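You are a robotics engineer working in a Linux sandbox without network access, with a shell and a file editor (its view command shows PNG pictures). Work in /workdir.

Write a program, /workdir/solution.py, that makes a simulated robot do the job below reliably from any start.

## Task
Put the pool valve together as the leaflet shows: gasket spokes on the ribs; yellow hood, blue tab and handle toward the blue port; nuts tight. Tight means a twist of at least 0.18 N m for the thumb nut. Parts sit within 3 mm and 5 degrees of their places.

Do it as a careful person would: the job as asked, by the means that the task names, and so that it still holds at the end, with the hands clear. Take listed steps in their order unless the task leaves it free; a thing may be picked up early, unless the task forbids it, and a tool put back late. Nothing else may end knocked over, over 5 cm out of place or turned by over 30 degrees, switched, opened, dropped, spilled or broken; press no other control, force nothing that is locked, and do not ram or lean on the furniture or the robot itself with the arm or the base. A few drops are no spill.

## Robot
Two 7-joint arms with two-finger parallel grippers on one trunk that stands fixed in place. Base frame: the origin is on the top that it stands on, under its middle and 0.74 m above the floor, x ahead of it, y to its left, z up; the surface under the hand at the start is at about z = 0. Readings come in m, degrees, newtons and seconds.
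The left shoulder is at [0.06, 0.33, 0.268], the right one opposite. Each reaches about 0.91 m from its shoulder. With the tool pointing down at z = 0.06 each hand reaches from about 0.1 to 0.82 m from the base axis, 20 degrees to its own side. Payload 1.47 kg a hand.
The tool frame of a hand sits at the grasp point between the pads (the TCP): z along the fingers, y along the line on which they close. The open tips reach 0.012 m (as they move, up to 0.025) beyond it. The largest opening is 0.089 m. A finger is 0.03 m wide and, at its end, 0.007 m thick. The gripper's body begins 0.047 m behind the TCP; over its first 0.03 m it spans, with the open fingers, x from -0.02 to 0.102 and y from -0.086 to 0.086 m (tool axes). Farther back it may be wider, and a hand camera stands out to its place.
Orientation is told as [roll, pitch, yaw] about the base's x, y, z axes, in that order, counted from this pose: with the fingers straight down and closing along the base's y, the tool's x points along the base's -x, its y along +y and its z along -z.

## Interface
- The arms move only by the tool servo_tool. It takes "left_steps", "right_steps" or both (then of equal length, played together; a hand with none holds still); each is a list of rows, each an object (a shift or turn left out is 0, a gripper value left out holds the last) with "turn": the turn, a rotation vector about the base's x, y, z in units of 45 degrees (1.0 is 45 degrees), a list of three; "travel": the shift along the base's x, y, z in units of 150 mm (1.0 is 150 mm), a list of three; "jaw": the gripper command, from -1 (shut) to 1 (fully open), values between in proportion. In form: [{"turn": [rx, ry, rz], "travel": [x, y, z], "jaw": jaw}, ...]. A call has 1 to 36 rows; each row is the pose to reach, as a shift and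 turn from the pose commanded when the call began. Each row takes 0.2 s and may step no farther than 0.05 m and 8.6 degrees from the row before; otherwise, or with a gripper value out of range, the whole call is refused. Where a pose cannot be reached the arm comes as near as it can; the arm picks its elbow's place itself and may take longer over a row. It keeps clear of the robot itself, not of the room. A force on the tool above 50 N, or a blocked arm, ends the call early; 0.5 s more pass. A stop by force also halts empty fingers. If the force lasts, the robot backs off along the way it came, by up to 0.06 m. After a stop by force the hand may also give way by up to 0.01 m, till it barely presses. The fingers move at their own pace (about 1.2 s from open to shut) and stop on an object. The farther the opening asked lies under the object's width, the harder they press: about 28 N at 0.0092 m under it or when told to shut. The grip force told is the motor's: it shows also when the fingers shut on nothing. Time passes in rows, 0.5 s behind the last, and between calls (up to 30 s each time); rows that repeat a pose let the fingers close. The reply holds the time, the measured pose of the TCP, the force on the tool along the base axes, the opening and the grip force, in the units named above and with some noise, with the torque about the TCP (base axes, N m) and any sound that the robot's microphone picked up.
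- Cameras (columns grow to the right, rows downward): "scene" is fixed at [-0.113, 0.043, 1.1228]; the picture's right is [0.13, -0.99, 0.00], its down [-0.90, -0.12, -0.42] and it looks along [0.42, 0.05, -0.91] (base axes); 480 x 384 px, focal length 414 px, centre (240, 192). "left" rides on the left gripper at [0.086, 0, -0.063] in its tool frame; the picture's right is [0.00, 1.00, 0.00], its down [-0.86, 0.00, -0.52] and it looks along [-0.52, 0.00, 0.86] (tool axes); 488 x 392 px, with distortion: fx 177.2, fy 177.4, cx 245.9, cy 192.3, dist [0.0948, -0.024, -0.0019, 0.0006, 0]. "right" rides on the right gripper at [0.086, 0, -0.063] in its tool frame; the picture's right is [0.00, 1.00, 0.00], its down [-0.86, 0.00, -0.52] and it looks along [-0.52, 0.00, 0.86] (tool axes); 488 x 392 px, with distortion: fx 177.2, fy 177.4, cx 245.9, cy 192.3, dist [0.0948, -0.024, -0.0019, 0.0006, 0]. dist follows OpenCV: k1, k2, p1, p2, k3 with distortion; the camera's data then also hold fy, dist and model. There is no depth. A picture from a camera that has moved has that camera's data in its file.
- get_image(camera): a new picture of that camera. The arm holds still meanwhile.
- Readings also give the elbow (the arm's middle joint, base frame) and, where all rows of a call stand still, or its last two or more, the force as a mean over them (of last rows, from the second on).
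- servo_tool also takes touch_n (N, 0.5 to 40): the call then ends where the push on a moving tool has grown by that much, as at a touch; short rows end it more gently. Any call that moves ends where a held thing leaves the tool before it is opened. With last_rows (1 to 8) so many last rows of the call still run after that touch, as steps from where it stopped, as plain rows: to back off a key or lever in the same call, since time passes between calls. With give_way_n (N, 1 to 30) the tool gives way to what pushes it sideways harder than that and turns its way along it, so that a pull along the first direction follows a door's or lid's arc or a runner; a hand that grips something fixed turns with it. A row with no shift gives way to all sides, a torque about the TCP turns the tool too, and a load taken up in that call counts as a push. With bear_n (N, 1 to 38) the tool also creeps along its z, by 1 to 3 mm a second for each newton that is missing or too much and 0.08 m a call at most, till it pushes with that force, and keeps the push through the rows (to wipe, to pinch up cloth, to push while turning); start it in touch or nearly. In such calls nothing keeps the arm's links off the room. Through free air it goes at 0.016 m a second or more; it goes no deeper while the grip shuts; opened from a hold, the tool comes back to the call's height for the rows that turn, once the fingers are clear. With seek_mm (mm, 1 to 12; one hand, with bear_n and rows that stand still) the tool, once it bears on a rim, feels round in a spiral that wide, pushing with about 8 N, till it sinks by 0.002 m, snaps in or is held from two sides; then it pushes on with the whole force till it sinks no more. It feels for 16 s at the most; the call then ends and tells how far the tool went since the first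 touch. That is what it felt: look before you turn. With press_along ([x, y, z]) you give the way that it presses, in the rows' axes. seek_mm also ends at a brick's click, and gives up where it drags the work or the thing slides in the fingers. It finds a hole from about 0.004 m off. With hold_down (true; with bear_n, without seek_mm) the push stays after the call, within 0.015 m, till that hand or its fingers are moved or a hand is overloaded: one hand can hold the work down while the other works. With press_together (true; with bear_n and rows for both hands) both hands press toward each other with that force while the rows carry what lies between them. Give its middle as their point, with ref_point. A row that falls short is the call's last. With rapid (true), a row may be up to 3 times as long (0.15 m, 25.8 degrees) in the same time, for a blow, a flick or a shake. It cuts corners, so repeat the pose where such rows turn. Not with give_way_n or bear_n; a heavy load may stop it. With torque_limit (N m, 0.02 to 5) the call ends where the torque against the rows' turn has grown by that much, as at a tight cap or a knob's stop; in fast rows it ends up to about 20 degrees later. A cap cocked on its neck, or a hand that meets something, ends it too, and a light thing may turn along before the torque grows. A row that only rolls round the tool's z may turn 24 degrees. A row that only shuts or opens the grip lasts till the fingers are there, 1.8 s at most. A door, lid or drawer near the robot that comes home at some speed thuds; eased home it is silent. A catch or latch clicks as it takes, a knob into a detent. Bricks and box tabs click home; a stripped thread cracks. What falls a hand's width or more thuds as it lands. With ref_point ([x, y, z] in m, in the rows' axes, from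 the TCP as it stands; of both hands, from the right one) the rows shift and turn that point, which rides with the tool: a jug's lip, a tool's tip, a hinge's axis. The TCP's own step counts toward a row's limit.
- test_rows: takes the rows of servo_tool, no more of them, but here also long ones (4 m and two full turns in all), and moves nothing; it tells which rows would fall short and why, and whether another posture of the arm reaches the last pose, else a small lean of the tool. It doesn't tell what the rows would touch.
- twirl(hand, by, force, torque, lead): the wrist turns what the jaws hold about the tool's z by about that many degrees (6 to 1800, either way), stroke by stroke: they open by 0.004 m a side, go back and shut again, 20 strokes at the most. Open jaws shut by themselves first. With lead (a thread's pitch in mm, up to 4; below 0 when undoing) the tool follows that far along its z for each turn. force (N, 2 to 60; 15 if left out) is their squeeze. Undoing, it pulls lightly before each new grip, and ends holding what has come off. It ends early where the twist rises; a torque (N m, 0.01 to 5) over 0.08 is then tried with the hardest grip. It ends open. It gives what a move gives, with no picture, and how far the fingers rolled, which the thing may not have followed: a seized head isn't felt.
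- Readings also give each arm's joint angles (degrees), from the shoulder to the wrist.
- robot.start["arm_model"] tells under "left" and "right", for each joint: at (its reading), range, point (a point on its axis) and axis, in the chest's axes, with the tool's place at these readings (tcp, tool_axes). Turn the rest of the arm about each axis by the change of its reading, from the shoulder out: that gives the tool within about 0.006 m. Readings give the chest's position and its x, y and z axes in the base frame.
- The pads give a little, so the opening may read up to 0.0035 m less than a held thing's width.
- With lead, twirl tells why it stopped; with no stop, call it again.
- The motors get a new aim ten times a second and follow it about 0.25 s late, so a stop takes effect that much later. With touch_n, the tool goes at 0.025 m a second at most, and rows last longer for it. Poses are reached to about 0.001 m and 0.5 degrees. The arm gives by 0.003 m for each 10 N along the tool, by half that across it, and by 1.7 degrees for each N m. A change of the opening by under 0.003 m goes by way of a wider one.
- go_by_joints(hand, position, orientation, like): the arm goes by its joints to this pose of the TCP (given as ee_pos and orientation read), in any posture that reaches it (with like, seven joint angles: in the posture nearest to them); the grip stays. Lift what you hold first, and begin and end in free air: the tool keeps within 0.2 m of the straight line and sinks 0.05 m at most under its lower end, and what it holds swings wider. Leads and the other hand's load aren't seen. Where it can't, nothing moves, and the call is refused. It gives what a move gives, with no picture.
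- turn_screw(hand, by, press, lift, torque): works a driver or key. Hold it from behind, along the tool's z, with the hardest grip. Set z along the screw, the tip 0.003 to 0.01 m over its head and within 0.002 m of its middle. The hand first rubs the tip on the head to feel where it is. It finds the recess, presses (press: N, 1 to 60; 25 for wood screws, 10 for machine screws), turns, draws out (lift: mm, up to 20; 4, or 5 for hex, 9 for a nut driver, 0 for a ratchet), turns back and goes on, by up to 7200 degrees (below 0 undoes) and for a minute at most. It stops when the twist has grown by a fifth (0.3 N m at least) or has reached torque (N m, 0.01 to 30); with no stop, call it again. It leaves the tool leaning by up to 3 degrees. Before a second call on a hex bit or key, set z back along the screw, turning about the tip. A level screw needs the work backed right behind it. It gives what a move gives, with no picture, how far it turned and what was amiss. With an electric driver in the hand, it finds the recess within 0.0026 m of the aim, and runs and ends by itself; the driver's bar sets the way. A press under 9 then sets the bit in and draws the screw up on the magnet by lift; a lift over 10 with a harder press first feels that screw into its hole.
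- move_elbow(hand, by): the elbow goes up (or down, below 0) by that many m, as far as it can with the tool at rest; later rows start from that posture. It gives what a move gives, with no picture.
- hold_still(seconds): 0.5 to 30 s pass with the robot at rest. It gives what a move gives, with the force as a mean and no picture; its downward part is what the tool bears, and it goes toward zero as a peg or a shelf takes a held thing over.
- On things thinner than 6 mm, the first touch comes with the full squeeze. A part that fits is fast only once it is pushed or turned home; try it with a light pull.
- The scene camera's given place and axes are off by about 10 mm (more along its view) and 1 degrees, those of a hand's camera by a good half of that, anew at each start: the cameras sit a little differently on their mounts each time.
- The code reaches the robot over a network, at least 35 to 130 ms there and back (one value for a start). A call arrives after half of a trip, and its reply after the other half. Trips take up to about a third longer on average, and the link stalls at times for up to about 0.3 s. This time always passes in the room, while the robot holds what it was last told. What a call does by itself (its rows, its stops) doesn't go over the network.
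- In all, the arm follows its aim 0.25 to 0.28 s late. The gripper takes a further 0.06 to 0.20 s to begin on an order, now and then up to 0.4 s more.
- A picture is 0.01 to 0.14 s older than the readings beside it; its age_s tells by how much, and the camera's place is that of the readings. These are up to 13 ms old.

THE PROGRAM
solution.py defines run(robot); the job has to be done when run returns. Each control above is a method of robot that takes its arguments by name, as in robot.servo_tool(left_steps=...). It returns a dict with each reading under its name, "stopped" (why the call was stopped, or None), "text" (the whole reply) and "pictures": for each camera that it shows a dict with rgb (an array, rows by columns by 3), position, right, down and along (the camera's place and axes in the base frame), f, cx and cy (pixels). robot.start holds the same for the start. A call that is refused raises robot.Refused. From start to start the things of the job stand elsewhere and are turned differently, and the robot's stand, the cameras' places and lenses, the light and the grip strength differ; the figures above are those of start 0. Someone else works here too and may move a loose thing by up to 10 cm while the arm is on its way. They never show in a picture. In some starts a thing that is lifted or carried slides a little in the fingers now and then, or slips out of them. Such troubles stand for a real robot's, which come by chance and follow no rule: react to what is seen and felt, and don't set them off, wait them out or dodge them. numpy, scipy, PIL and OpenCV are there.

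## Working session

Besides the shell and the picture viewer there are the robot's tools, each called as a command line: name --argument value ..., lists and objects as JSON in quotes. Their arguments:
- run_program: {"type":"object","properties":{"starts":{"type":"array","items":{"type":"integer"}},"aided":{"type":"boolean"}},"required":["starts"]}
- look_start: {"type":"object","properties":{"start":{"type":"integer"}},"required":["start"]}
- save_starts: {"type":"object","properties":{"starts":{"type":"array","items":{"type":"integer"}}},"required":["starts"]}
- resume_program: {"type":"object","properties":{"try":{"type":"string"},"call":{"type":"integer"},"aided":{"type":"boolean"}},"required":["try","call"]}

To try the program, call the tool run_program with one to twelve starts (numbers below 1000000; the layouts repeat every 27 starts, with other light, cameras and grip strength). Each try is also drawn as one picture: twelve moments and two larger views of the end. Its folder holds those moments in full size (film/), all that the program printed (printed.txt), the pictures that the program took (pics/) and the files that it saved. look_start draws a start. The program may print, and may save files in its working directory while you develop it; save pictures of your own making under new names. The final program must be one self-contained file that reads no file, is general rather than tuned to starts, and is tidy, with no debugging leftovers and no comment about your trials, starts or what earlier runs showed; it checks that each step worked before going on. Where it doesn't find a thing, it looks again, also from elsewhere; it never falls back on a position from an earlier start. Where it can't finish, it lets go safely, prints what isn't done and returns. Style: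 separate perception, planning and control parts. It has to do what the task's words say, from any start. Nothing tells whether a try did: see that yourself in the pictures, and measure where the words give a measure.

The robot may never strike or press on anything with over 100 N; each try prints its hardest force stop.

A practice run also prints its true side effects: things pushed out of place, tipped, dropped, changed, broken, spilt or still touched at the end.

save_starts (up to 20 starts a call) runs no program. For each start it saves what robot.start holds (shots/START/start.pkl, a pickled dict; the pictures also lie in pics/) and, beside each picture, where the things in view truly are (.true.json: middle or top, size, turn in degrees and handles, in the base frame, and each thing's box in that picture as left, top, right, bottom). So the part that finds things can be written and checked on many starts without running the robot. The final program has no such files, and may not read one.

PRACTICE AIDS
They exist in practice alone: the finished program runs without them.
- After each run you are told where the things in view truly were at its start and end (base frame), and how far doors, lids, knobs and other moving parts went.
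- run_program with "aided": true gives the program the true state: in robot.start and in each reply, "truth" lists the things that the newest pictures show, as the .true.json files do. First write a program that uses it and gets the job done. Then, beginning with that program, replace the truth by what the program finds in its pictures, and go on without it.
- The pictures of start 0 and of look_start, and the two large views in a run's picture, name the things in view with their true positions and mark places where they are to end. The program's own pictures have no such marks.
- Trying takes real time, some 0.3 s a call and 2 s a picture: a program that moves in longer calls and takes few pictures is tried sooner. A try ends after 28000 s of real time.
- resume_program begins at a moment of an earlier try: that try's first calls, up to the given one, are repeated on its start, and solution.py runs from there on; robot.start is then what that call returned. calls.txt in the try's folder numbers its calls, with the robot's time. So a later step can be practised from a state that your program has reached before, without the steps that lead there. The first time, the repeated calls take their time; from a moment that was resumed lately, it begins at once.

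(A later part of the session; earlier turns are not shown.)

```bash
cd /workdir && cat src/e_scene.py src/f_reach.py
```

```text
# ======================================================================================
# Perception: what is where
# ======================================================================================

STOCK = {"leaflet": 1, "body": 1, "cover": 1, "rotor": 1, "gasket": 1, "handle": 1, "nut": 4, "washer": 1, "spring": 1, "pin": 1}
LOOK_ALIKES = (("leaflet",), ("body",), ("cover",), ("rotor",), ("gasket",), ("handle",), ("nut",), ("washer", "spring", "pin"))
LARGE_PARTS = ("gasket", "rotor", "cover", "handle")
FAINT = 0.3
VALVE_FLOORS = (0.058, 0.085)


class Thing:
    """A thing at its last known pose, with the near views that show it there.

    `misses` lists the tool poses at which the fingers failed to take it, `doubts` counts the signs
    that it is not held as supposed, and `returns` how often it was put down again for that.
    """

    def __init__(self, kind, pose):
        self.kind, self.pose, self.views, self.misses = kind, kind.canonical(pose), [], []
        self.placed, self.astray, self.doubts, self.returns = False, False, 0, 0

    @property
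    def corners(self):
        return self.pose(self.kind.shape.corners)

    @property
    def middle(self):
        return self.pose(self.kind.shape.middle)


class Scene:
    """The things found so far, each where it was last seen."""

    def __init__(self, shoulders):
        self.fixtures = [(POLE, Pose())] + [(ARM_BASE, upright(*shoulder[:2])) for shoulder in shoulders]
        self.things, self.mistakes, self.walls, self.table = [], [], [], None

    def all(self, name):
        return [thing for thing in self.things if thing.kind.name == name]

    def one(self, name):
        return self.all(name)[0]

    def missing(self, names=STOCK):
        return [name for name in names if len(self.all(name)) < STOCK[name]]

    def loose(self, name=None):
        return [thing for thing in self.things if not thing.placed and thing.kind.name not in ("body", "leaflet")
                and name in (None, thing.kind.name)]

    def riders(self, thing):
        """The small loose things that lie on top of a large one."""
        def rides(other):
            around = other.middle + other.kind.shape.radius * np.c_[PROBES[::10], np.zeros(50)] * 0.7
            below = np.vstack([around - depth * Z for depth in (0.004, 0.008, 0.012, 0.016)])
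            higher = thing.pose.inv(other.middle)[2] > 0.002 and thing.pose.tilt < 45
            return higher and thing.kind.shape.distance(thing.pose.inv(below)).min() < 0

        return [other for other in self.loose() if other.kind.shape.small and not thing.kind.shape.small and rides(other)]

    def over_valve(self, place, margin=0.0):
        return any(np.linalg.norm((place - body.pose.p)[:2]) < 0.09 + margin for body in self.all("body"))

    def solids(self, *without):
        return self.fixtures + [(thing.kind.shape, thing.pose) for thing in self.things if thing not in without]

    def fence_in(self):
        """Sets bounds at the table's two ends, beyond which other furniture may stand."""
        low, high = self.table.span
        self.walls = [(WALL, upright(0, high)), (WALL, upright(0, low, yaw=180))]

    def finder(self, views, *without):
        return Finder(views, self.solids(*without), self.table)

    def take_stock(self, views, names=STOCK, box=WORK_AREA):
        """Adds those of the missing things that the views show."""
        for group in LOOK_ALIKES:
            sightings = [(rating, Thing(KINDS[name], pose)) for name in self.missing(names) if name in group
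                         for rating, pose in self.finder(views).search(KINDS[name], box, STOCK[name] - len(self.all(name)))]
            for rating, thing in sorted(sightings, key=by_score, reverse=True):
                taken = any(np.linalg.norm(thing.middle - other.middle) < 0.02 for other in self.things
                            if other.kind.name in group)
                if rating > FAINT and not taken and self.missing([thing.kind.name]):
                    note("stock", thing.kind.name, round(rating, 2), thing.pose)
                    self.things.append(thing)

    def trust(self, kind, pose):
        """Less than 1 where such a thing was supposed before and then not found, and 0 where one is fitted or cannot be."""
        middle = pose(kind.shape.middle)
        fitted = any(thing.placed and np.linalg.norm(middle - thing.middle) < 0.025 for thing in self.all(kind.name))
        if fitted or any(np.linalg.norm((middle - at.p)[:2]) < 0.09 for _, at in self.fixtures):
            return 0.0
        return 0.8 ** sum(wrong is kind and np.linalg.norm(middle - at) < 0.015 for wrong, at in self.mistakes)

    def sightings(self, views, kind, place):
        """(rating, pose) of things of a kind round a place: on the table, up on the valve, or fallen against something."""
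        found = self.finder(views).search(kind, square(place, 0.2)) if views else []
        if views and self.over_valve(place, 0.04) and place[2] > RESTS_TOP:
            box = square(self.one("body").pose.p, 0.1)
            found += [(rating * ramp(rating, 0.3, 0.65), pose) for floor in VALVE_FLOORS
                      for rating, pose in self.finder(views).search(kind, box, 1, floor) if self.over_valve(pose(kind.shape.middle))]
        if views and kind.name in LARGE_PARTS and all(rating < kind.sure for rating, _ in found):
            others = [(thing.kind.shape, thing.pose) for thing in self.loose() + self.all("leaflet") if not thing.kind.shape.small]
            rating, pose = self.finder(views).fallen(kind, square(place, 0.24), others)
            found.append((rating * ramp(rating, 0.45, 0.65), pose))
        return [(rating * self.trust(kind, pose), pose) for rating, pose in found]

    def track(self, thing, *views):
        """Finds a thing, and what it lies on, anew with further near views; gives the rating.

        If the newest view alone shows it better elsewhere, it was moved after the others were taken.
        """
        kind, eye = thing.kind, views[-1].eye.p
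        thing.views = thing.views[-2:] + list(views)
        for bearer in [other for other in self.loose() if thing in self.riders(other)]:
            self.track(bearer, *views)
            bearer.views = []
        rating, pose = self.finder(thing.views, thing).follow(kind, thing.pose)
        for fresh in (list(views), [views[-1]]):
            if rating < kind.sure + 0.1 and len(fresh) < len(thing.views):
                newer, moved = self.finder(fresh, thing).follow(kind, thing.pose)
                aside = np.cross(moved(kind.shape.middle) - thing.middle, unit(thing.middle - eye))
                if newer > rating + 0.1 and np.linalg.norm(aside) > 0.008:
                    rating, pose, thing.views = newer, moved, fresh
        note("  track", kind.name, rating, pose, len(thing.views))
        if rating > FAINT:
            thing.pose = kind.canonical(pose)
        return rating

    def refit_held(self, thing, pinch, views, way):
        """Places anew a thing that the first view's hand holds at its point `pinch`; gives the share of edges found.

        It may have slid or swung, and the cover may have spun. One view tells a small thing's distance
        poorly, so its shift is taken to lie mostly along `way`.
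        """
        shape, pivot, closing = thing.kind.shape, thing.pose(pinch), views[0].tool.R[:, 1]
        across = unit(np.cross(closing, way))
        axes = np.c_[across, closing, np.cross(across, closing)]

        def best(guesses, slack):
            return max((fit(shape, guess, views, stiffness(slack, axes), self.solids(thing), THOROUGH) for guess in guesses),
                       key=itemgetter(1))

        snug = (0.5, 0.3, 2, 0.7, 0.3 if shape is PIN else 2, 0.7)
        pose, support = best([thing.pose], snug)
        slid, firmer = best([thing.pose.shifted(-slide * MM * Z).turned(rotation(closing, swing), pivot)
                             for slide, swing in ((0, 0), (5, 0), (10, 0), (2, -10), (2, 10))], (4, 0.3, 4, 1, 8, 1))
        note("  before", thing.kind.name, thing.pose)
        note("  regard", thing.kind.name, pose, support)
        note("   loose", thing.kind.name, slid, firmer)
        pose = slid if firmer > 1.2 * support else pose
        if shape is COVER:
            spun, spun_support = best([pose @ upright(0, 0, 0, turn) for turn in range(-12, 13, 2)], snug)
            note("    spun", thing.kind.name, spun, spun_support)
            pose, firmer = (spun, spun_support) if spun.apart(pose)[1] > 2 else (pose, firmer)
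        if shape.small and len(views) == 1:
            sight = unit(pose(shape.middle) - views[0].eye.p)
            weighted = (sight @ axes * (16, 16, 1)) @ axes.T
            pose = pose.shifted(sight * np.clip(weighted @ (pivot - pose(pinch)) / (weighted @ sight), -3 * MM, 3 * MM))
        note("   final", thing.kind.name, pose)
        thing.pose = pose
        return max(support, firmer)

    def forget(self, thing):
        self.things.remove(thing)
        self.mistakes.append((thing.kind, thing.middle))

    def refit_leaflet(self, views):
        """Places the leaflet anew, erring toward the work; its panels look alike, so its whole length is scanned."""
        leaflet = self.one("leaflet")
        finder, pose = self.finder(views, leaflet), upright(*leaflet.pose.p[:2], 0, leaflet.pose.yaw)
        pose = max((pose @ Pose(along * X) for along in np.linspace(-0.2, 0.2, 27)),
                   key=lambda slid: finder.agreement(leaflet.kind, slid)[0])
        near = finder.nearest(LEAFLET, pose.p, 6)
        guess = near.best_shift(leaflet.kind, pose, 0.02)[1]
        pose = near.sight(leaflet.kind, guess, stiffness((15, 15, 0.1, 0.05, 0.05, 5)), (6, 4, 2.5, 1.5))[1]
        leaflet.pose = pose.shifted(-0.004 * pose.R[:, 1])

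    def calibrate(self, views):
        """Fits the valve body and the cameras' mounts together; gives the share of edges found."""
        body, cameras = self.one("body"), list({id(view.camera): view.camera for view in views}.values())
        body.pose, support = fit(BODY, upright(*body.pose.p[:2], 0, body.pose.yaw), views,
                                 stiffness((10, 10, 0.02, 0.01, 0.01, 5)), self.solids(body), FROM_AFAR, cameras)
        return support

# ======================================================================================
# Planning: where the arms can go, and by which way
# ======================================================================================


def stack(poses):
    return np.array([pose.p for pose in poses]), np.array([pose.R for pose in poses])


def facing(place, yaw, pitch=0.0):
    """A tool pose with the camera looking toward `yaw`; a positive pitch makes it look more steeply down."""
    return Pose(place, rotation(Z, yaw) @ rotation(Y, pitch) @ DOWN)


def aimed_at(target, distance, yaw, pitch=0.0):
    """The tool pose that has a target in the middle of the picture."""
    tool = facing((0, 0, 0), yaw, pitch)
    return tool.shifted(target - (tool @ CAMERA)(distance * Z))


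def drawn_back(tool, by):
    return tool.shifted(-by * tool.R[:, 2])


def raised(pose, height):
    """The pose, taken straight up to a height if it is lower."""
    return pose.shifted(Z * max(0.0, height - pose.p[2]))


class Linkage:
    """The joints of one arm."""

    def __init__(self, model, chest):
        self.zero, self.range = np.array(model["at"]), np.array(model["range"])
        self.points, self.axes = chest(model["point"]), unit(np.array(model["axis"]) @ chest.R.T)
        self.tool, self.shoulder = chest @ Pose(model["tcp"], np.array(model["tool_axes"]).T), self.points[0]

    def forward(self, joints):
        """For rows of joint angles the tool's places and axes, and each joint's place and axis."""
        turns = np.radians(joints - self.zero)[..., None] * self.axes
        turns = Rotation.from_rotvec(turns.reshape(-1, 3)).as_matrix().reshape(-1, 7, 3, 3)
        R, p, points, axes = np.tile(np.eye(3), (len(turns), 1, 1)), 0, [], []
        for i in range(7):
            points.append(R @ self.points[i] + p)
            axes.append(R @ self.axes[i])
            R = R @ turns[:, i]
            p = points[-1] - R @ self.points[i]
        return R @ self.tool.p + p, R @ self.tool.R, np.stack(points, 1), np.stack(axes, 1)

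    def solve(self, poses):
        """Joint angles with the elbow up for tool poses, and how many degrees they leave to a limit."""
        p, R = stack(poses)
        out = p - 0.2 * R[:, :, 2] - self.shoulder
        heading = np.degrees(np.arctan2(out[:, 1], out[:, 0]))
        joints = np.tile([0.0, 0, 0, 110, 0, 70, 0], (len(p), 1))
        joints[:, 0] = heading * np.sign(self.axes[0, 2])
        _, near, _, axes = self.forward(joints)
        joints[:, 6] = np.einsum("ni,ni->n", Rotation.from_matrix(R @ near.transpose(0, 2, 1)).as_rotvec(True), axes[:, 6])
        for _ in range(40):
            at, near, points, axes = self.forward(joints)
            error = np.c_[p - at, 0.2 * Rotation.from_matrix(R @ near.transpose(0, 2, 1)).as_rotvec()]
            jacobian = np.concatenate([np.cross(axes, at[:, None] - points), 0.2 * axes], 2)
            upright_elbow = -0.3 * np.radians(joints) * (0, 0, 1, 0, 0.2, 0, 0)
            rest = error - np.einsum("nji,nj->ni", jacobian, upright_elbow)
            gram = jacobian.transpose(0, 2, 1) @ jacobian + 1e-5 * np.eye(6)
            step = np.degrees(upright_elbow + (jacobian @ np.linalg.solve(gram, rest[..., None]))[..., 0])
            joints = joints + step * 20 / np.maximum(np.abs(step).max(1, keepdims=True), 20)
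            joints[:, 6] = wrap(joints[:, 6])
            joints[:, :6] = np.clip(joints[:, :6], *self.range[:6].T)
            if np.abs(step).max() < 0.1:
                break
        room = np.minimum(joints - self.range[:, 0], self.range[:, 1] - joints).min(1)
        return joints, np.where(np.linalg.norm(error, axis=1) < MM, room, -1)

    def winding(self, joints, tool):
        """How unlike the usual posture for a tool pose these joints are; above 1 the elbow or the wrist has wound up."""
        usual = self.solve([tool])[0][0]
        elbows = self.forward(np.array([joints, usual]))[2][:, 3]
        return max(np.linalg.norm(elbows[0] - elbows[1]) / 0.1, np.abs(joints - usual)[4:].max() / 45)

    def balls(self, joints):
        """Centres and radii of balls that cover the wrist, the forearm and the elbow."""
        points = self.forward(joints)[2]
        elbow, wrist, flange = points[:, 3], points[:, 5], points[:, 6]
        centres = [flange, (flange + wrist) / 2] + [wrist + share * (elbow - wrist) for share in (0, 0.25, 0.5, 0.75, 1)]
        return np.stack(centres, 1), np.array([45, 62, 55, 55, 55, 60, 70]) * MM

    def clearances(self, joints, obstacles):
        """Per posture the arm's least distance to the table and to the obstacles other than its own base."""
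        centres, radii = self.balls(joints)
        foreign = [(shape, pose) for shape, pose in obstacles if np.linalg.norm((pose.p - self.shoulder)[:2]) > 0.01]
        return np.minimum(clearances(centres, radii, foreign), (centres[..., 2] - radii).min(1) - RESTS_TOP)


@lru_cache(maxsize=None)
def hand_balls(gap):
    """Centres in the tool frame and radii of balls that cover the gripper and its camera."""
    inner, tip, balls = gap / 2 / MM, tip_reach(gap) / MM, []
    for s in (-1, 1):
        balls += [(x, s * (inner + y), tip - z, 0) for x in (-15, -7.5, 0, 7.5, 15) for y in (0, 7.5) for z in (0, 8, 20, 34)]
        balls += [(x, s * (inner + 12.5), tip - z, 0) for x in (-9, 0, 9) for z in (9, 24)]
        balls += [(x, s * (inner + 11), tip - 46, 8) for x in (-8, 8)]
        balls += [(0, s * (inner + 19), tip - 53, 10), (0, s * (inner + 26), tip - 61, 10), (0, s * (inner / 2 + 30), -65, 14)]
    balls += [(0, y, -69, 22) for y in (-30, -15, 0, 15, 30)] + [(0, 0, z, 48) for z in (-110, -145, -180)]
    balls += [(86, 0, -65, 21), (65, 0, -92, 14), (-35, 0, -100, 26)]
    balls = np.array(balls) * MM
    return balls[:, :3], balls[:, 3]


class Cloud:
    """An obstacle made of balls."""

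    def __init__(self, centres, radii):
        self.centres, self.radii = centres, radii
        self.corners = np.vstack([centres - radii[:, None], centres + radii[:, None]])

    def distance(self, points):
        return (np.linalg.norm(points[:, None] - self.centres, axis=2) - self.radii).min(1)


def arm_cloud(linkage, joints, tool, gap):
    """The room that a hand and its arm take up, with the berth that the robot keeps round their larger parts."""
    (hand, hand_radii), (arm, arm_radii) = hand_balls(round(gap, 3)), linkage.balls(joints[None])
    shoulder = linkage.shoulder + np.outer((-0.085, 0.085), linkage.forward(joints[None])[3][0, 1])
    radii = np.r_[hand_radii, arm_radii, 0.05, 0.05]
    return Cloud(np.vstack([tool(hand), arm[0], shoulder]), radii + 0.02 * (radii > 0.02)), Pose()


def clearances(centres, radii, obstacles, enough=0.04):
    """Per row of balls the least distance to the (shape, pose) obstacles, counted up to `enough`."""
    result = np.full(centres.shape[:2], enough)
    radii = np.broadcast_to(radii, result.shape)
    for shape, pose in obstacles:
        local = pose.inv(centres)
        box = np.maximum(local - shape.corners.max(0), shape.corners.min(0) - local).max(2)
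        near = box - radii < enough
        if near.any():
            distance = np.maximum(shape.distance(local[near]), box[near])
            result[near] = np.minimum(result[near], distance - radii[near])
    return result.min(1)


def carried(poses, points):
    """Tool-frame points at each of the tool poses."""
    p, R = stack(poses)
    return points @ R.transpose(0, 2, 1) + p[:, None]


def hand_clearances(poses, gap, obstacles):
    centres, radii = hand_balls(round(gap, 3))
    return clearances(carried(poses, centres), radii, obstacles)


def hand_heights(poses, gap):
    centres, radii = hand_balls(round(gap, 3))
    return (carried(poses, centres)[..., 2] - radii).min(1)


def strains(linkage, poses, obstacles):
    """Per tool pose a cost that grows toward the arm's limits, and is infinite where the arm cannot be."""
    joints, room = linkage.solve(poses)
    free = linkage.clearances(joints, obstacles)
    cost = ramp(room, 45, 5) + ramp(room, 8, 1) + ramp(free, 0.04, 0.01) + 1.5 * ramp(joints[:, 3], 70, 25)
    return np.where((room > 1) & (free > 0.01), cost + 0.001 * np.abs(joints[:, 6]), np.inf)


def swing(linkage, start, goal, gap, load, obstacles):
    """A way between two tool poses: up, round by the joints as low as is safe, and down.

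    `load` holds tool-frame points of what is carried. Gives the poses on the way, or None if there is no safe one.
    """
    centres, radii = hand_balls(round(gap, 3))
    centres, radii = np.vstack([centres, load]), np.r_[radii, np.zeros(len(load))]
    shares, best, least_at_ends = np.linspace(0, 1, 25), (-np.inf, None), None
    for height in np.arange(min(start.p[2], goal.p[2]), max(start.p[2], goal.p[2], 0.42) + 0.01, 0.02):
        ends = [raised(start, height), raised(goal, height)]
        joints, room = linkage.solve(ends)
        between = joints[0] + shares[:, None] * (joints[1] - joints[0])
        p, R = linkage.forward(between)[:2]
        p[:, 2] = ends[0].p[2] + shares * (ends[1].p[2] - ends[0].p[2])
        way = [ends[0]] + [Pose(*pose) for pose in zip(p[1:-1], R[1:-1])] + [ends[1]]
        points = carried(way, centres)
        free = np.minimum.reduce([clearances(points, radii, obstacles), linkage.clearances(between, obstacles),
                                  (points[..., 2] - radii).min(1) - RESTS_TOP])
        least_at_ends = np.minimum(free[[0, -1]], 0.004) - 0.004 if least_at_ends is None else least_at_ends
        if (free[[0, -1]] < least_at_ends).any():
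            break
        from_ends = np.linalg.norm(points - points[[0, -1], None], axis=3).max(2)
        wanted = np.minimum(0.032, (free[[0, -1], None] - 0.002 + 0.1 * from_ends).min(0))
        spare = (free - wanted).min()
        if spare > best[0] and room[1] >= 0 and free[-1] > 0 and (free > np.minimum(wanted, 0.006) - 0.002).all():
            best = spare, way + [goal]
            if spare >= 0:
                break
    return best[1]


def out_from_under(points, body):
    """The shift along the table after which these points can rise past the flange and the ports of the valve."""
    away = unit((points.mean(0) - body.p) * (1, 1, 0))
    column = np.vstack([points + height * Z for height in np.arange(0.004, 0.09, 0.005)])
    shifts = (far * away for far in np.arange(0, 0.08, 0.005))
    return next((shift for shift in shifts if BODY.distance(body.inv(column + shift)).min() > 0.004), 0 * away)


def way_between(linkage, start, goal, *conditions):
    """One swing from pose to pose, else two by way of the open middle, else None."""
    way = swing(linkage, start, goal, *conditions)
    for place in ((0.34, goal.p[1], 0.26), (0.34, 0.0, 0.3), (0.34, start.p[1], 0.3)):
        if way is None:
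            first = swing(linkage, start, Pose(place, goal.R), *conditions)
            second = first and swing(linkage, first[-1], goal, *conditions)
            way = second and first + second
    return way
```

```bash
cd /workdir && cat src/g_plan.py
```

```text
# ======================================================================================
# Planning: how to hold each part, and where it goes
# ======================================================================================

HOVER = 0.07
THREAD_LENGTH, THREAD_PITCH = 0.0065, 0.001
SHORTEST_STROKE = 56
STANCES = {"rotor": [rotation(X, 16)], "handle": [ON_SIDE, ON_SIDE.T, rotation(Y, -22)], "pin": [ON_SIDE],
           "nut": [FLAT, ON_SIDE], "spring": [FLAT, ON_SIDE]}
AROUND = [(np.array([*polar(1, turn), 0]), np.array([*polar(1, turn + 90), 0])) for turn in range(0, 180, 10)]


class Grip:
    """A way to hold a thing: the tool's pose in the thing's frame, and the width between the pads.

    It still holds if the fingers come to a stop up to `spare` short of that pose. A grip that is
    only planned asks for more `clearance` round the hand than one that has been taken.
    In a `makeshift` one the thing may turn, so it only serves to carry it to a better place.
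    """

    def __init__(self, tool, point, width, opening, spare=0.0, cost=0.0, clearance=0.8 * MM, makeshift=False):
        self.tool, self.point, self.width, self.opening = tool, point, width, opening
        self.spare, self.cost, self.clearance, self.makeshift = spare, cost, clearance, makeshift


def pinches(point, closing, down, width, play, depth, leans=(0,), rise=15.0, cost=0.0):
    """Grips round a point (mm), with the camera on either side and the tool leaning about the closing line.

    The pads' lowest corner passes the point by `depth`; at the point their edge lies at most `rise` higher.
    """
    grips = []
    for y in (closing, -closing):
        for lean in leans:
            z = rotation(y, lean) @ down
            x, sine, cosine = np.cross(y, z), np.sin(np.radians(abs(lean))), np.cos(np.radians(lean))
            along = min(15.0, rise / max(sine, 1e-6))
            edge = np.add(point, (depth - along * sine) * down) + (15 - along) * np.sign(lean) * x
            place = edge * MM - tip_reach(width * MM) * z
            grips.append(Grip(Pose(place, np.c_[x, y, z]), np.multiply(point, MM), width * MM, (width + play) * MM,
                              max(2.5, 0.7 * min(depth, 8)) * MM, cost + abs(lean) / 30))
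    return grips


def round_pinches(height, width, play, depth, leans, rise=15.0, cost=0.0):
    return [grip for _, closing in AROUND
            for grip in pinches((0, 0, height), closing, -Z, width, play, depth, leans, rise, cost)]


def slanted_pinches(height, width):
    """Grips that serve a short cylinder both when it stands and when it lies."""
    return [grip for out, closing in AROUND[::9] for side in (-1, 1) for end in (-1, 1)
            for grip in pinches((0, 0, height), closing, unit(side * out + end * Z), width, 14, 0.5, cost=2.0)]


def lying_pinches(height, width, leans, endwise=False):
    """Grips across a short cylinder that lies, or on its two ends, for places too tight for a slanted hand."""
    return [grip for out, closing in AROUND[::9] for side in (-1, 1)
            for grip in pinches((0, 0, height), Z if endwise else closing, side * out, width, 12, 5, leans, cost=2.0)]


def on_stem_flat(leans=(0,)):
    return pinches((0, 0, 79), Y, -Z, 7.6, 24, 9, leans)


def over_cheeks(down):
    """Grips on either end of the pin's head, which lean so that the pads pass over the cheeks of its cradle."""
    return [grip for end, depth, way in ((-16, 6.3, 1), (-4.4, 4.8, -1))
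            for grip in pinches((0, 0, end), np.cross(Z, down), down, 16, 5, depth, (-18, 18)) if way * grip.tool.R[2, 2] > 0]


def makeshift_grips(thing):
    """Grips from above in every direction, for a small thing that lies where its proper grips have no room."""
    shape, middle, grips = thing.kind.shape, thing.middle / MM, []
    points = thing.pose(np.vstack([shape.inner, shape.corners])) / MM - middle
    depth = min(middle[2] - thing.corners[:, 2].min() / MM - 2, 7)
    for (out, closing), aside in product(AROUND, (0, -10, 10, -20, 20)):
        between = points[np.abs(points @ out - aside) < 15]
        if abs(aside) + 2 < shape.radius / MM and len(between) and np.ptp(between @ out) > 11:
            low, high = (between @ closing).min(), (between @ closing).max()
            grips += pinches(middle + aside * out + (low + high) / 2 * closing, closing, -Z, high - low, 7, depth,
                             (0,) if aside else (0, -20, 20), depth, (high - low + abs(aside)) / 20)
    return [Grip(thing.pose.inv @ grip.tool, thing.pose.inv(grip.point), grip.width, 0.004 * np.ceil(grip.opening / 0.004),
                 grip.spare, grip.cost, makeshift=True) for grip in grips]


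@lru_cache(maxsize=None)
def grips_for(name, on_rest):
    """The grips for a kind of thing; `on_rest` tells that it lies on a wooden rest."""
    few, many = (0, -15, 15), (0, -15, 15, -28, 28)
    most = (*many, -7, 7, -40, 40)
    if name == "gasket":
        return [grip for turn in range(0, 360, 60) for grip in pinches(
            (*polar(30, turn), 4), np.array([*polar(1, turn + 90), 0]), -Z, 7.1, 7.5, 2.7, few)]
    if name == "rotor":
        return on_stem_flat(many) + round_pinches(50, 17.8, 20, 14, (0, -20, 20, -40, 40), cost=1.0) + [
            grip for turn in range(60, 301, 30) for grip in pinches(
                (*polar(47, turn), 3), Z, np.array([*polar(-1, turn), 0]), 10, 20, 11, (0, -20, 20), cost=1.0)]
    if name == "washer":
        return round_pinches(3, 34, 12, 1.8, most, rise=1.8)
    if name == "spring":
        return round_pinches(12, 30, 16, 6, most, rise=5) + slanted_pinches(12, 30) + lying_pinches(12, 30, many)
    if name == "cover":
        return round_pinches(26, 52, 22, 13, many)
    if name == "nut":
        knob_down = [grip for _, closing in AROUND[::9] for grip in pinches((0, 0, 11.5), closing, Z, 25.2, 14, 4.3, (-45, 45), 4.3)]
        return (round_pinches(11.5, 25.2, 16, 7, most, rise=5) + slanted_pinches(11.5, 25.2) + knob_down
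                + lying_pinches(11.5, 25.2, many) + lying_pinches(8.5, 17, many, endwise=True))
    if name == "handle":
        return [grip for x, cost in ((-4, 0), (32, 0.6)) for grip in pinches((x, 0, 12), Y, -Z, 25.2, 17, 8, many, cost=cost)] + [
            grip for x, z, slope, width, cost in ((33, 12, 0, 22.8, 0), (95, 16.7, 10.5, 17, 0.6)) for side in (-Y, Y)
            for grip in pinches((x, 0, z), rotation(Y, -slope) @ Z, side, width, 18, 8, many, cost=cost)] + [
            grip for side in (-Y, Y) for grip in pinches((63.7, 0, -17.5), X, side, 19.7, 14, 7, cost=2.5)]
    return [grip for down in (X, Y, -X, -Y) for grip in over_cheeks(down) + (
        [] if on_rest else pinches((0, 0, -16), np.cross(Z, down), down, 16, 12, 4.5))]


class Seat:
    """Where a part belongs on the valve, and the way along which it gets there from `run` m before.

    The hand brings it to within `short` m of there, and something else does the rest.
    """

    def __init__(self, name, pose, run, way=-Z, short=0.0):
        self.kind, self.pose, self.way, self.back = KINDS[name], pose, way, -way * (run - short)
        self.part, self.turns = None, 0
        self.goals = [pose.shifted(-way * short) @ upright(0, 0, 0, turn) for turn in range(0, 360, self.kind.period or 15)]

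    def miss(self, pose):
        """By how many m and degrees a part at this pose is off the seat; a small part's play counts less."""
        local = self.pose.inv @ pose
        twist = abs(wrap(local.yaw, self.kind.period)) if self.kind.period else 0.0
        if self.kind.shape.small:
            return np.linalg.norm(local.p * (0.6, 0.6, 1.2)), 0.6 * local.tilt
        return np.linalg.norm(local.p), np.hypot(local.tilt, twist)

    def fits(self, pose, most_shift=0.004, most_turn=4.0):
        shift, turn = self.miss(pose)
        return shift < most_shift and turn < most_turn

    def engages(self, pose):
        """Whether a part at this pose is somewhere on its way in."""
        off = pose.p - self.goals[0].p
        return np.linalg.norm(np.cross(off, self.way)) < 0.008 and (self.back - off) @ self.way < 0

    def bears(self, nut):
        """Whether a nut stands on this stud; from above its two ends are hard to tell apart."""
        return np.linalg.norm((nut.middle - self.pose.p)[:2]) < 0.008 and abs(nut.pose.R[2, 2]) > 0.9 and nut.doubts < 2


def seats_on(body):
    """The leaflet's steps in their order; x of the body points to its blue port."""
    def at(height, place=(0, 0)):
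        return body @ Pose(np.array([place[0], place[1], height]) * MM)

    return [Seat("gasket", at(50), 0.044), Seat("rotor", at(60), 0.036), Seat("washer", at(78.3), 0.079, short=0.002),
            Seat("spring", at(84.3), 0.073), Seat("cover", at(85), 0.071),
            *[Seat("nut", at(93, stud), 0.02, short=THREAD_LENGTH) for stud in STUDS], Seat("handle", at(127), 0.03),
            Seat("pin", at(139.4, (0, -12.2)) @ Pose(R=rotation(X, -90)), 0.038, way=body.R @ Y)]


class Stroke:
    """A sweep of the hand round a stud: from a pose, clockwise by `span` degrees."""

    def __init__(self, cost, start, span):
        self.cost, self.start, self.span = cost, start, span

    def at(self, degrees):
        """The tool's pose so far along; it sinks with the thread."""
        return self.start.turned(rotation(Z, -degrees)).shifted(THREAD_PITCH * (self.span / 2 - degrees) / 360 * Z)

    def progress(self, tool):
        return wrap(self.start.yaw - tool.yaw - self.span / 2) + self.span / 2


class Planner:
    """Rates one arm's poses among the obstacles; a cost is infinite where something cannot be done.

    `shortfalls` lists the poses that the arm has failed to reach.
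    """

    def __init__(self, linkage, obstacles, table, shortfalls):
        self.linkage, self.obstacles, self.table, self.shortfalls = linkage, obstacles, table, shortfalls

    def risks(self, tools):
        """Per tool pose a cost for being near the other arm's base, or like a pose that was not reached; twice rules it out."""
        p, R = stack(tools)
        from_base = carried(tools, np.array([-0.15 * Z, CAMERA.p]))[..., :2] - self.linkage.shoulder[:2] * (1, -1)
        cost = 2 * ramp(np.linalg.norm(from_base, axis=2) + (0, 0.04), 0.24, 0.16).max(1)
        failures = sum((ramp(np.linalg.norm(p - pose.p, axis=1), 0.1, 0.03) * ramp((R * pose.R).sum((1, 2)), 1.5, 2.9)
                        for pose in self.shortfalls), np.zeros(len(p)))
        return np.where(failures < 1.8, cost + 3 * failures, np.inf)

    def costs(self, tools, gap, backs, least=0.8 * MM):
        """Per tool pose the cost of being there and of backing away from it by its vector."""
        tools, backs = np.array(tools), np.broadcast_to(backs, (len(tools), 3))
        line = [[tool.shifted(share * back) for tool, back in zip(tools, backs)] for share in (0, 0.2, 0.5, 1)]
        free = np.min([hand_clearances(poses, gap, self.obstacles) for poses in line], axis=0)
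        lean = np.array([180 - tool.tilt for tool in tools])
        costs = np.where((free > least) & (hand_heights(tools, gap) > 0.5 * MM) & (lean < 65),
                         ramp(free, least + 0.007, least) + lean / 40, np.inf)
        fine = np.flatnonzero(np.isfinite(costs))
        if len(fine):
            ends = [poses[i] for poses in (line[0], line[-1]) for i in fine]
            costs[fine] += (strains(self.linkage, ends, self.obstacles) + self.risks(ends)).reshape(2, -1).max(0)
        return costs

    def pick_costs(self, thing, grips):
        costs = np.array([grip.cost for grip in grips])
        for opening in {grip.opening for grip in grips}:
            group = [i for i, grip in enumerate(grips) if grip.opening == opening]
            tools = [thing.pose @ grips[i].tool for i in group]
            costs[group] += self.costs(tools, opening, [-HOVER * tool.R[:, 2] for tool in tools])
            points = carried(tools, hand_balls(round(opening, 3))[0])
            near_rest = ramp(self.table.from_rests(points), 0.012, 0.002) * (points[..., 2] < RESTS_TOP)
            costs[group] += near_rest.sum(1) / 8
            p, R = stack(tools)
            for miss in thing.misses:
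                alike = ramp(np.abs(R[:, :, 1] @ miss.R[:, 1]), 0.75, 1) * ramp(R[:, :, 2] @ miss.R[:, 2], 0.9, 1)
                costs[group] += 1.5 * alike * ramp(np.linalg.norm(p - miss.p, axis=1), 0.025, 0.005)
        return costs

    def best_placing(self, grip, goals, back):
        """The cost and the best of the goals for a thing that is held with this grip."""
        costs = self.costs([goal @ grip.tool for goal in goals], grip.opening, back, grip.clearance)
        return costs.min(), goals[costs.argmin()]

    def best_stroke(self, seat, gap):
        """A long and easy stroke round a nut's stud; near an arm's base only a leaning hand has one."""
        strokes, spans = [], np.arange(SHORTEST_STROKE, 320, 8)
        for lean in (0, -10, 10, -20, 20):
            tools = [facing(seat.pose((0, 0, (30 + abs(lean) / 10) * MM)), -turn, lean) for turn in range(0, 360, 8)]
            costs = self.costs(tools, gap, HOVER * Z) + 2 * self.risks(tools) + 2 * bool(lean)
            joints = self.linkage.solve(tools)[0]
            costs[(np.abs(joints[:, 6]) > 158) | (np.abs(joints - np.roll(joints, 1, 0)).max(1) > 25)] = np.inf
            for first, tool in enumerate(tools):
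                totals = (np.cumsum(np.roll(costs, -first))[spans // 8] * 8 + 1000) / spans
                strokes.append(Stroke(totals.min(), tool, int(spans[totals.argmin()])))
        return cheapest(strokes)

    def free_spots(self, kind, near, count=3):
        """Places on the bare table where a thing may be set down, roomy ones near a point first."""
        spots = table_grid(WORK_AREA, 0.03).reshape(-1, 3)
        reach = np.linalg.norm((spots - self.linkage.shoulder)[:, :2], axis=1)
        spots = spots[(reach > 0.25) & (reach < 0.55) & (self.table.inside(spots) > 0.12) & (spots[:, 0] > 0.15)]
        room = np.minimum(self.table.from_clutter(spots), clearances(spots[:, None] + 0.005 * Z, 0.0, self.obstacles, 0.2))
        room -= kind.shape.radius
        order = np.argsort(np.linalg.norm(spots - near, axis=1) + ramp(room, 0.06, 0.0))
        return spots[order][room[order] > 0.005][:count]

    def best_look(self, poses, gap=FULL_GAP):
        """The first of the poses that is easy to reach, else the easiest, else None."""
        costs = self.costs(poses, gap, 0.02 * Z, least=0.012) - [(180 - pose.tilt) / 40 for pose in poses]
        return poses[(np.maximum(costs, 0.6) + 0.01 * np.arange(len(poses))).argmin()] if np.isfinite(costs.min()) else None


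def grips_agree(first, second):
    """Whether two hands can hold a thing at once with these grips, and each can come and go."""
    if not 70 < angle_between(first.tool.R[:, 2], second.tool.R[:, 2]) < 130:
        return False
    for staying, moving in ((first, second), (second, first)):
        centres, radii = hand_balls(round(staying.width + 0.006, 3))
        line = [drawn_back(moving.tool, by) for by in (0, 0.015, 0.04)]
        if hand_clearances(line, moving.opening, [(Cloud(centres, radii), staying.tool)]).min() < 0.005:
            return False
    return True


def best_meeting(giver, taker, given, taken, thing):
    """The cost and the pose of a thing at which two hands, leaning evenly, can both hold it."""
    level = Rotation.align_vectors([-Z], [unit(given.R[:, 2] + taken.R[:, 2])])[0].as_matrix()
    across, apart = level @ (taken.R[:, 2] - given.R[:, 2]), giver.linkage.shoulder - taker.linkage.shoulder
    square_on = np.degrees(np.arctan2(apart[1], apart[0]) - np.arctan2(across[1], across[0]))
    poses = [Pose((x, y, z), rotation(Z, square_on + turn) @ level) for x in (0.3, 0.38, 0.46) for y in (-0.12, 0, 0.12)
             for z in (0.13, 0.21) for turn in (0, -25, 25)]
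    costs = np.array([np.linalg.norm(pose.p - thing.middle) + 4 * pose.p[2] for pose in poses])
    for planner, holds in ((giver, given), (taker, taken)):
        tools = [pose @ holds for pose in poses]
        costs += planner.costs(tools, 0.045, [-HOVER * tool.R[:, 2] for tool in tools], least=0.025)
    costs[clearances(carried(poses, thing.kind.shape.corners), 0.0, giver.obstacles) < 0.02] = np.inf
    return costs.min(), poses[costs.argmin()]


class Leg:
    """Where a held thing goes next: onto its seat, into the other hand with the grip `taken`, or onto the table."""

    def __init__(self, cost, goal=None, seat=None, taken=None):
        self.cost, self.goal, self.seat, self.taken = cost, goal, seat, taken


def cheapest(legs):
    return min(legs, key=lambda leg: leg.cost, default=Leg(np.inf))


class Routes:
    """The ways for a thing to go, best first: straight to its seat, through the other hand, or by the table.

    `planners` has a planner for each of the two hands. Without a seat the thing is only put aside,
    and one whose hold is in doubt goes by the table if it can.
    """

    def __init__(self, planners, thing, seat):
        self.planners, self.thing, self.seat = planners, thing, seat
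        self.grips = grips_for(thing.kind.name, 0.013 < thing.middle[2] < RESTS_TOP)
        onward = [self.to_seat, self.to_other_hand] if seat else []
        aside = [partial(self.to_table, stance) for stance in STANCES.get(thing.kind.name, [FLAT])]
        self.ways = aside + onward if thing.doubts > 1 else onward + aside

    def to_seat(self, hand, grip):
        return Leg(*self.planners[hand].best_placing(grip, self.seat.goals, self.seat.back), seat=self.seat)

    def to_other_hand(self, hand, grip):
        other = next(other for other in self.planners if other is not hand)
        offers = sorted(((taken.cost + self.to_seat(other, taken).cost, taken) for taken in self.grips
                         if grips_agree(grip, taken)), key=by_score)
        legs = []
        for onward, taken in offers[:3]:
            cost, meeting = best_meeting(self.planners[hand], self.planners[other], grip.tool, taken.tool, self.thing)
            legs.append(Leg(cost + onward, meeting, taken=taken))
        return cheapest(legs)

    def to_table(self, stance, hand, grip):
        kind, planner = self.thing.kind, self.planners[hand]
        spins = [stance @ rotation(Z, spin) for spin in range(0, 360, 360 if kind.period else 90)]
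        spin = min(spins, key=lambda R: (R @ grip.tool.R)[2, 2])
        rests = [resting(kind.shape, rotation(Z, yaw) @ spin) for yaw in range(0, 360, 30)]
        goals = [rest.shifted(spot) for spot in planner.free_spots(kind, self.thing.middle) for rest in rests]
        if not goals:
            return Leg(np.inf)
        drop = max(0.0, MM - hand_heights([goals[0] @ grip.tool], grip.opening)[0])
        cost, goal = planner.best_placing(grip, [goal.shifted(drop * Z) for goal in goals], HOVER * Z)
        return Leg(cost + drop / 0.005 if drop < 0.008 else np.inf, goal)

    def to_table_unturned(self, hand, grip):
        return self.to_table(self.thing.pose.R, hand, grip)

    def next_leg(self, hand, grip):
        """The best leg for a thing that is in hand, or None."""
        legs = (way(hand, grip) for way in ([] if grip.makeshift else self.ways) + [self.to_table_unturned])
        return next((leg for leg in legs if np.isfinite(leg.cost)), None)

    def best_pick(self, surcharges):
        """The hand and the grip with which the best way begins, or None."""
        pick = self.best_among(self.grips, self.ways, surcharges)
        if pick is None and self.thing.kind.shape.small:
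            return self.best_among(makeshift_grips(self.thing), [self.to_table_unturned], surcharges)
        return pick

    def best_among(self, grips, ways, surcharges):
        picks = sorted(((cost + surcharges[hand], hand, grip) for hand, planner in self.planners.items()
                        for cost, grip in zip(planner.pick_costs(self.thing, grips), grips) if np.isfinite(cost)), key=by_score)
        for way in ways:
            least, best = np.inf, None
            for cost, hand, grip in picks[:80]:
                if cost + 0.3 < least and (best is None or way != self.to_other_hand or cost < picks[0][0] + 0.7):
                    total = cost + way(hand, grip).cost
                    if total < least:
                        least, best = total, (hand, grip)
            if best:
                note("choose", self.thing.kind.name, self.thing.pose, getattr(way, "__name__", "table"), least, best[0].side, self.thing.pose @ best[1].tool)
                return best
        return None
```

```bash
cd /workdir && cat src/h_arm.py src/i_workplace.py
```

```text
# ======================================================================================
# Control: one arm
# ======================================================================================


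class Setback(Exception):
    """A step went wrong in a way that a fresh look and another try may mend."""


def spaced(start, waypoints, speed):
    """Poses for the rows of a move through waypoints, gentle at both ends; speed is in m/s."""
    poses = [start] + list(waypoints)
    costs = [max(np.linalg.norm(b.p - a.p) / (0.2 * speed), np.linalg.norm(turn_between(a.R, b.R)) / 8.2, 1e-6)
             for a, b in zip(poses, poses[1:])]
    marks = np.r_[0, np.cumsum(costs)]
    paces = np.ones(int(np.ceil(marks[-1])) + (marks[-1] > 2))
    paces[[0, -1]] = 0.5
    times = np.minimum(np.cumsum(paces) / paces.sum() * marks[-1], marks[-1])
    p, R = stack(poses)
    places = np.stack([np.interp(times, marks, axis) for axis in p.T], 1)
    return [Pose(*pose) for pose in zip(places, Slerp(marks, Rotation.from_matrix(R))(times).as_matrix())]


class Arm:
    """One arm with its gripper and camera, its latest readings and what it holds."""

    def __init__(self, robot, side):
        self.robot, self.side, self.camera, self.jaw = robot, side, Camera(), 1.0
        chest = Pose(robot.start["chest position"], np.array(robot.start["chest axes"]).T)
        self.linkage = Linkage(robot.start["arm_model"][side], chest)
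        self.outward = np.sign(self.linkage.shoulder[1])
        self.held, self.grip, self.shortfalls = None, None, []
        self.read(robot.start)

    def read(self, reply):
        reading = {name[len(self.side) + 1:]: value for name, value in reply.items() if name.startswith(self.side + "_")}
        self.tool = Pose(reading["ee_pos"], Rotation.from_euler("xyz", reading["orientation"], True).as_matrix() @ DOWN)
        self.gap, self.joints = max(reading["finger_gap"], 0.0), np.array(reading["joint angles"])
        self.force = np.array(reading.get("mean force", reading["contact_force"]))
        self.torque, self.stopped, self.text = np.array(reading["torque"]), reply["stopped"], reply["text"]
        if self.held:
            self.held.pose = self.tool @ self.grip.tool.inv
            if self.gap < max(0.5 * self.grip.width, self.grip.width - 0.009) or reading["gripper_force"] < 5:
                thing, self.held = self.held, None
                thing.astray = True
                raise Setback(f"the {thing.kind.name} slipped out of the fingers")
        return not self.stopped

    def play(self, poses, **options):
        """Runs rows to these poses, counted from where the tool is; False if something stopped them."""
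        origin = self.tool
        while poses:
            turns = np.array([turn_between(origin.R, pose.R) for pose in poses[:36]])
            count = int(np.cumprod(np.linalg.norm(turns, axis=1) < 170).sum())
            rows = [{"travel": ((pose.p - origin.p) / 0.15).tolist(), "turn": (turn / 45).tolist(), "jaw": self.jaw}
                    for pose, turn in zip(poses[:count], turns)]
            if not self.read(self.robot.servo_tool(**{self.side + "_steps": rows}, **options)):
                return False
            origin, poses = poses[count - 1], poses[count:]
            if poses and self.tool.apart(origin)[0] > 0.01:
                return False
        return True

    def move(self, *waypoints, speed=0.2, **options):
        return self.play(spaced(self.tool, waypoints, speed), **options)

    def trimmed(self, stroke):
        """The part of a stroke that the robot says it can do; the hand stands at its middle."""
        halves = []
        for way in (1, -1):
            rows = [{"turn": [0, 0, way * turn / 45]} for turn in range(8, stroke.span // 2 + 8, 8)]
            short = re.search(r"fall short: row (\d+)", self.robot.test_rows(**{self.side + "_steps": rows})["text"])
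            halves.append(8 * int(short[1]) - 16 if short else stroke.span // 2)
        if sum(halves) < SHORTEST_STROKE:
            self.shortfalls.append(self.tool)
            raise Setback(f"the {self.side} hand has no room to turn")
        return Stroke(stroke.cost, stroke.at(stroke.span / 2 - halves[0]), sum(halves))

    def roll(self, stroke, to, gap, **options):
        """Sets the fingers, then goes round a stud to so many degrees along a stroke; False if something stopped it."""
        self.aim_fingers(gap)
        degrees, shift = to - stroke.progress(self.tool), 0.6 * (stroke.at(to).p - self.tool.p)
        pace = 23 if stroke.start.tilt > 179 else 8.2
        rows = [{"travel": (share * shift / 0.15).tolist(), "turn": [0, 0, float(-share * degrees / 45)], "jaw": self.jaw}
                for share in np.linspace(0, 1, max(int(abs(degrees) / pace) + 2, 6))[:36]]
        return self.read(self.robot.servo_tool(**{self.side + "_steps": rows}, **options))

    def settle(self, pose, way=Z):
        """Corrects what is left of the way to a pose; an error along `way` counts less."""
        for _ in range(4):
            off = pose.p - self.tool.p
            if np.linalg.norm(off - 0.5 * (off @ way) * way) > 0.7 * MM or self.tool.apart(pose)[1] > 0.5:
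                self.move(pose, speed=0.05)
        note("  settled", self.tool.p - pose.p, turn_between(pose.R, self.tool.R))

    def go_by_joints(self, pose):
        """Goes to a pose in the usual posture; False if the robot cannot."""
        angles, joints = Rotation.from_matrix(pose.R @ DOWN).as_euler("xyz", True), self.linkage.solve([pose])[0][0]
        try:
            return self.read(self.robot.go_by_joints(
                hand=self.side, position=pose.p.tolist(), orientation=angles.tolist(), like=joints.tolist()))
        except self.robot.Refused:
            return False

    def aim_fingers(self, gap):
        """Sets the opening that the fingers take during the next rows."""
        self.jaw = float(np.clip(2 * gap / FULL_GAP - 1, -1, 1))

    def set_fingers(self, gap):
        self.aim_fingers(gap)
        return self.play([self.tool])

    def clasp(self, thing, grip):
        """Shuts the fingers on a thing, which they centre between them; False if it is not there."""
        self.set_fingers(0.0)
        note("  clasp", thing.kind.name, self.gap, grip.width, self.force)
        width = max(self.gap, 7 * MM) if grip.makeshift else grip.width
        if not -4.5 * MM < self.gap - width < 1.8 * MM:
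            return False
        holds = thing.pose.inv @ self.tool
        self.held = thing
        self.grip = Grip(holds @ Pose(Y * holds.inv(grip.point)[1]), grip.point, width, grip.opening,
                         clearance=-MM, makeshift=grip.makeshift)
        return True

    def let_go(self):
        self.held = None
        self.set_fingers(self.grip.opening)

    def rest(self, seconds=0.5):
        self.read(self.robot.hold_still(seconds=seconds))

    def look(self):
        self.rest()
        return View(self.robot.get_image(camera=self.side)["pictures"][self.side], self.camera, self.tool, self.gap)

# ======================================================================================
# Control: both arms, and looking about
# ======================================================================================


class Unfinished(Exception):
    """The job cannot go on."""


class Workplace:
    """Moves the arms among the things, and keeps the scene up to date."""

    def __init__(self, robot):
        self.robot = robot
        self.arms = [Arm(robot, side) for side in ("left", "right")]
        self.scene = Scene([arm.linkage.shoulder for arm in self.arms])

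    def other(self, arm):
        return self.arms[arm is self.arms[0]]

    def station(self, arm, heading, radius=0.4, height=0.3):
        """A pose on a circle round the arm's base, looking back toward it; the upper arm stands nearly upright."""
        heading *= arm.outward
        return facing((*(arm.linkage.shoulder[:2] + polar(radius, heading)), height), heading + 180, 5)

    def parking(self, arm):
        """A pose so high that the other arm can work underneath."""
        return self.station(arm, 10, 0.34, 0.56)

    def obstacles(self, arm, *without):
        """What an arm has to keep clear of, apart from the other arm's moving links."""
        own, other = (upright(*each.linkage.shoulder[:2]) for each in (arm, self.other(arm)))
        return self.scene.solids(*without) + self.scene.walls + [(OWN_COLUMN, own), (OTHER_COLUMN, other)]

    def planner(self, arm, *without):
        """A planner for one arm, with the other one parked."""
        other = self.other(arm)
        parked = self.parking(other)
        cloud = arm_cloud(other.linkage, other.linkage.solve([parked])[0][0], parked, FULL_GAP)
        return Planner(arm.linkage, self.obstacles(arm, *without) + [cloud], self.scene.table, arm.shortfalls)

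    def routes(self, thing, seat):
        return Routes({arm: self.planner(arm, thing) for arm in self.arms}, thing, seat)

    def travel(self, arm, goal, alone=True):
        """Swings a hand to a pose in free air; if it is to work alone, the other arm parks first."""
        other = self.other(arm)
        if alone:
            self.park(other)
        obstacles = self.obstacles(arm, arm.held) + [arm_cloud(other.linkage, other.joints, other.tool, other.gap)]
        load = arm.grip.tool.inv(arm.held.kind.shape.corners) if arm.held else np.zeros((0, 3))
        gap = arm.gap if arm.held else max(arm.gap, (arm.jaw + 1) / 2 * FULL_GAP)
        way = way_between(arm.linkage, arm.tool, goal, gap, load, obstacles)
        if way is None or goal.tilt < 110 or hand_clearances([goal], gap, obstacles)[0] < 0:
            arm.shortfalls.append(goal)
            raise Setback(f"the {arm.side} arm has no clear way")
        if arm.linkage.winding(arm.joints, arm.tool) > (2 if arm.held else 1):
            height = 0.3 if arm.held else 0.25
            if arm.move(raised(way[0], height)) and arm.go_by_joints(raised(way[-2], height)):
                way = way[-2:]
        arm.move(*way, speed=0.24)
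        note("travel", arm.side, goal, np.round(arm.tool.apart(goal), 4), arm.joints.round(), arm.linkage.solve([goal])[0][0].round(), arm.stopped)
        shift, turn = arm.tool.apart(goal)
        if shift > 0.008 or turn > 4:
            arm.shortfalls.append(goal)
            raise Setback(f"the {arm.side} arm did not get to its pose")

    def park(self, arm):
        if arm.tool.apart(self.parking(arm))[0] > 0.03:
            self.travel(arm, self.parking(arm), alone=False)

    def look_from(self, arm, poses):
        """A list with the view from the easiest of some poses; empty if the arm gets to none."""
        pose = self.planner(arm).best_look(poses)
        if pose is None:
            return []
        arm.aim_fingers(FULL_GAP)
        try:
            self.travel(arm, pose)
        except Setback:
            return []
        return [arm.look()]

    def sweep(self):
        """Views of the whole table; each hand goes outward only as far as it has seen the table reach."""
        views = []
        for arm in sorted(self.arms, key=lambda arm: arm.outward * arm.tool.p[1]):
            own = [View(self.robot.start["pictures"][arm.side], arm.camera, arm.tool, arm.gap)]
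            for heading in (-30, 5, 40):
                station = self.station(arm, heading)
                if heading < 0 or self.scene.table.inside(station(CAMERA.p)) > 0.12:
                    with suppress(Setback):
                        self.travel(arm, station, alone=False)
                    own.append(arm.look())
                    arm.camera.find_mount(own)
                    arm.camera.learn_tint(own)
                    self.scene.table = Table(views + own, self.scene.solids())
            views += own
            with suppress(Setback):
                self.park(arm)
        self.scene.fence_in()
        return views

    def circle(self, arm, centre):
        """Near views of a place from four sides."""
        out = centre - arm.linkage.shoulder
        heading, views = np.degrees(np.arctan2(out[1], out[0])) + 180, []
        for turn, pitch in ((135, 0), (45, -15), (-45, 10), (-135, 25))[::int(arm.outward)]:
            views += self.look_from(arm, [aimed_at(centre, 0.19, heading + turn * share, tip)
                                          for share in (1, 1.15) for tip in (pitch, 15, 30)])
        return views

    def look_over(self, place, distance):
        """Views of a place from two sides, by the nearer arm if it can get there."""
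        for arm in sorted(self.arms, key=lambda arm: np.linalg.norm(place - arm.linkage.shoulder)):
            out = place - arm.linkage.shoulder
            heading, views = np.degrees(np.arctan2(out[1], out[0])) + 180, []
            for side in (-1, 1):
                views += self.look_from(arm, [aimed_at(place, distance, heading + side * turn, pitch)
                                              for pitch in (10, -10, 25) for turn in (60, 30, 100)])
            if views:
                return views
        return []

    def find(self, name, near=()):
        """Looks for a missing thing round the places `near`, then round the valve, all over the table and on the valve."""
        scene, kind, best = self.scene, KINDS[name], (FAINT, None)
        low, high = scene.table.span
        spread = [np.array([x, y, 0.0]) for x in (0.45, 0.2) for y in np.linspace(low + 0.2, high - 0.2, 5)]
        known = [*near, *(body.pose.p for body in scene.all("body"))]
        spread.sort(key=lambda place: np.linalg.norm(place - known[0]) if known else 0)
        for place in known + spread + [body.middle for body in scene.all("body")]:
            views = self.look_over(np.array([*place[:2], 0.06 * scene.over_valve(place)]), 0.26)
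            rating, pose = max(scene.sightings(views, kind, place), key=by_score, default=(0, None))
            note("find", name, place, rating, pose)
            if rating > 0.7 * FAINT:
                thing = Thing(kind, pose)
                closer = self.look_over(thing.middle, 0.16 + kind.shape.radius / 2) if rating < kind.sure else []
                if closer:
                    rating = scene.track(thing, *closer) * scene.trust(kind, thing.pose)
                best = max(best, (rating, thing), key=by_score)
            if best[0] > 0.8 * kind.sure:
                break
        if best[1] is None:
            raise Unfinished(f"the {name} is nowhere to be seen")
        scene.things.append(best[1])

    def survey(self):
        """Finds the valve body, sets the cameras right by it, and finds the parts."""
        scene, views = self.scene, self.sweep()
        scene.take_stock(views, ("leaflet", "body"))
        for name in scene.missing(("leaflet", "body")):
            self.find(name)
        scene.refit_leaflet(views)
        for _ in range(3):
            centre = scene.one("body").pose((0, 0, 0.07))
            close = [view for arm in self.arms[::-1] for view in self.circle(arm, centre)]
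            support = scene.calibrate(close)
            note("calibrated", support, scene.one("body").pose)
            if support > 0.28:
                break
        views += close
        scene.refit_leaflet(views)
        scene.table = Table(views, scene.solids())
        scene.take_stock(views)

    def close_in(self, arm, thing, grip):
        """Looks at a thing from beside and from over its grip; False if it turns out to lie otherwise than supposed."""
        over = drawn_back(thing.pose @ grip.tool, HOVER)
        j7 = arm.linkage.solve([over])[0][0, 6]
        views = self.look_from(arm, [over @ upright(0, 0, -0.01, -turn * np.sign(j7 + 1e-6))
                                     for turn in (80, 55, -80, -55) if abs(abs(j7) - turn) < 165])
        if hand_clearances([over], FULL_GAP, self.obstacles(arm))[0] > 0.004:
            arm.aim_fingers(FULL_GAP)
        else:
            arm.set_fingers(grip.opening)
        self.travel(arm, over)
        if self.scene.track(thing, *views, arm.look()) < FAINT:
            thing.astray = True
            raise Setback(f"the {thing.kind.name} is not where it was seen")
        shift, turn = over.apart(drawn_back(thing.pose @ grip.tool, HOVER))
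        return shift < 0.015 and turn < 10 and np.isfinite(self.planner(arm, thing).pick_costs(thing, [grip])[0])

    def regard(self, arm, *helpers, way=-Z):
        """Corrects by a look how the held thing sits in the fingers; gives the share of its edges that were found."""
        views = [looker.look() for looker in (arm, *helpers)]
        support = self.scene.refit_held(arm.held, arm.grip.point, views, way)
        arm.grip.tool = arm.held.pose.inv @ arm.tool
        return support

    def judge(self, views, thing, seat, *limits):
        """Whether the views show a part on its seat; if not, notes where it seems to be."""
        rating, pose = self.scene.finder(views, thing).sight(thing.kind, thing.pose, stiffness((2, 2, 3, 2, 2, 5)), THOROUGH)
        note("INSPECT", thing.kind.name, rating, pose, np.multiply(seat.miss(pose), (1e3, 1)), len(views))
        good = rating > FAINT and seat.fits(pose, *limits)
        if not good and len(views) > 1:
            thing.pose = thing.kind.canonical(pose)
        return good

    def inspect(self, arm, thing, seat):
        """Whether a part sits on its seat; where the first look leaves doubt, a second one decides."""
        arm.set_fingers(FULL_GAP)
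        views = [arm.look()]
        if self.judge(views, thing, seat, 0.003, 2.5):
            return True
        views += self.look_from(arm, [facing((*seat.pose.p[:2], 0.2), arm.tool.yaw + 180 + turn)
                                      for turn in (90, -90, 60, -60, 130, -130)])
        return self.judge(views, thing, seat)
```

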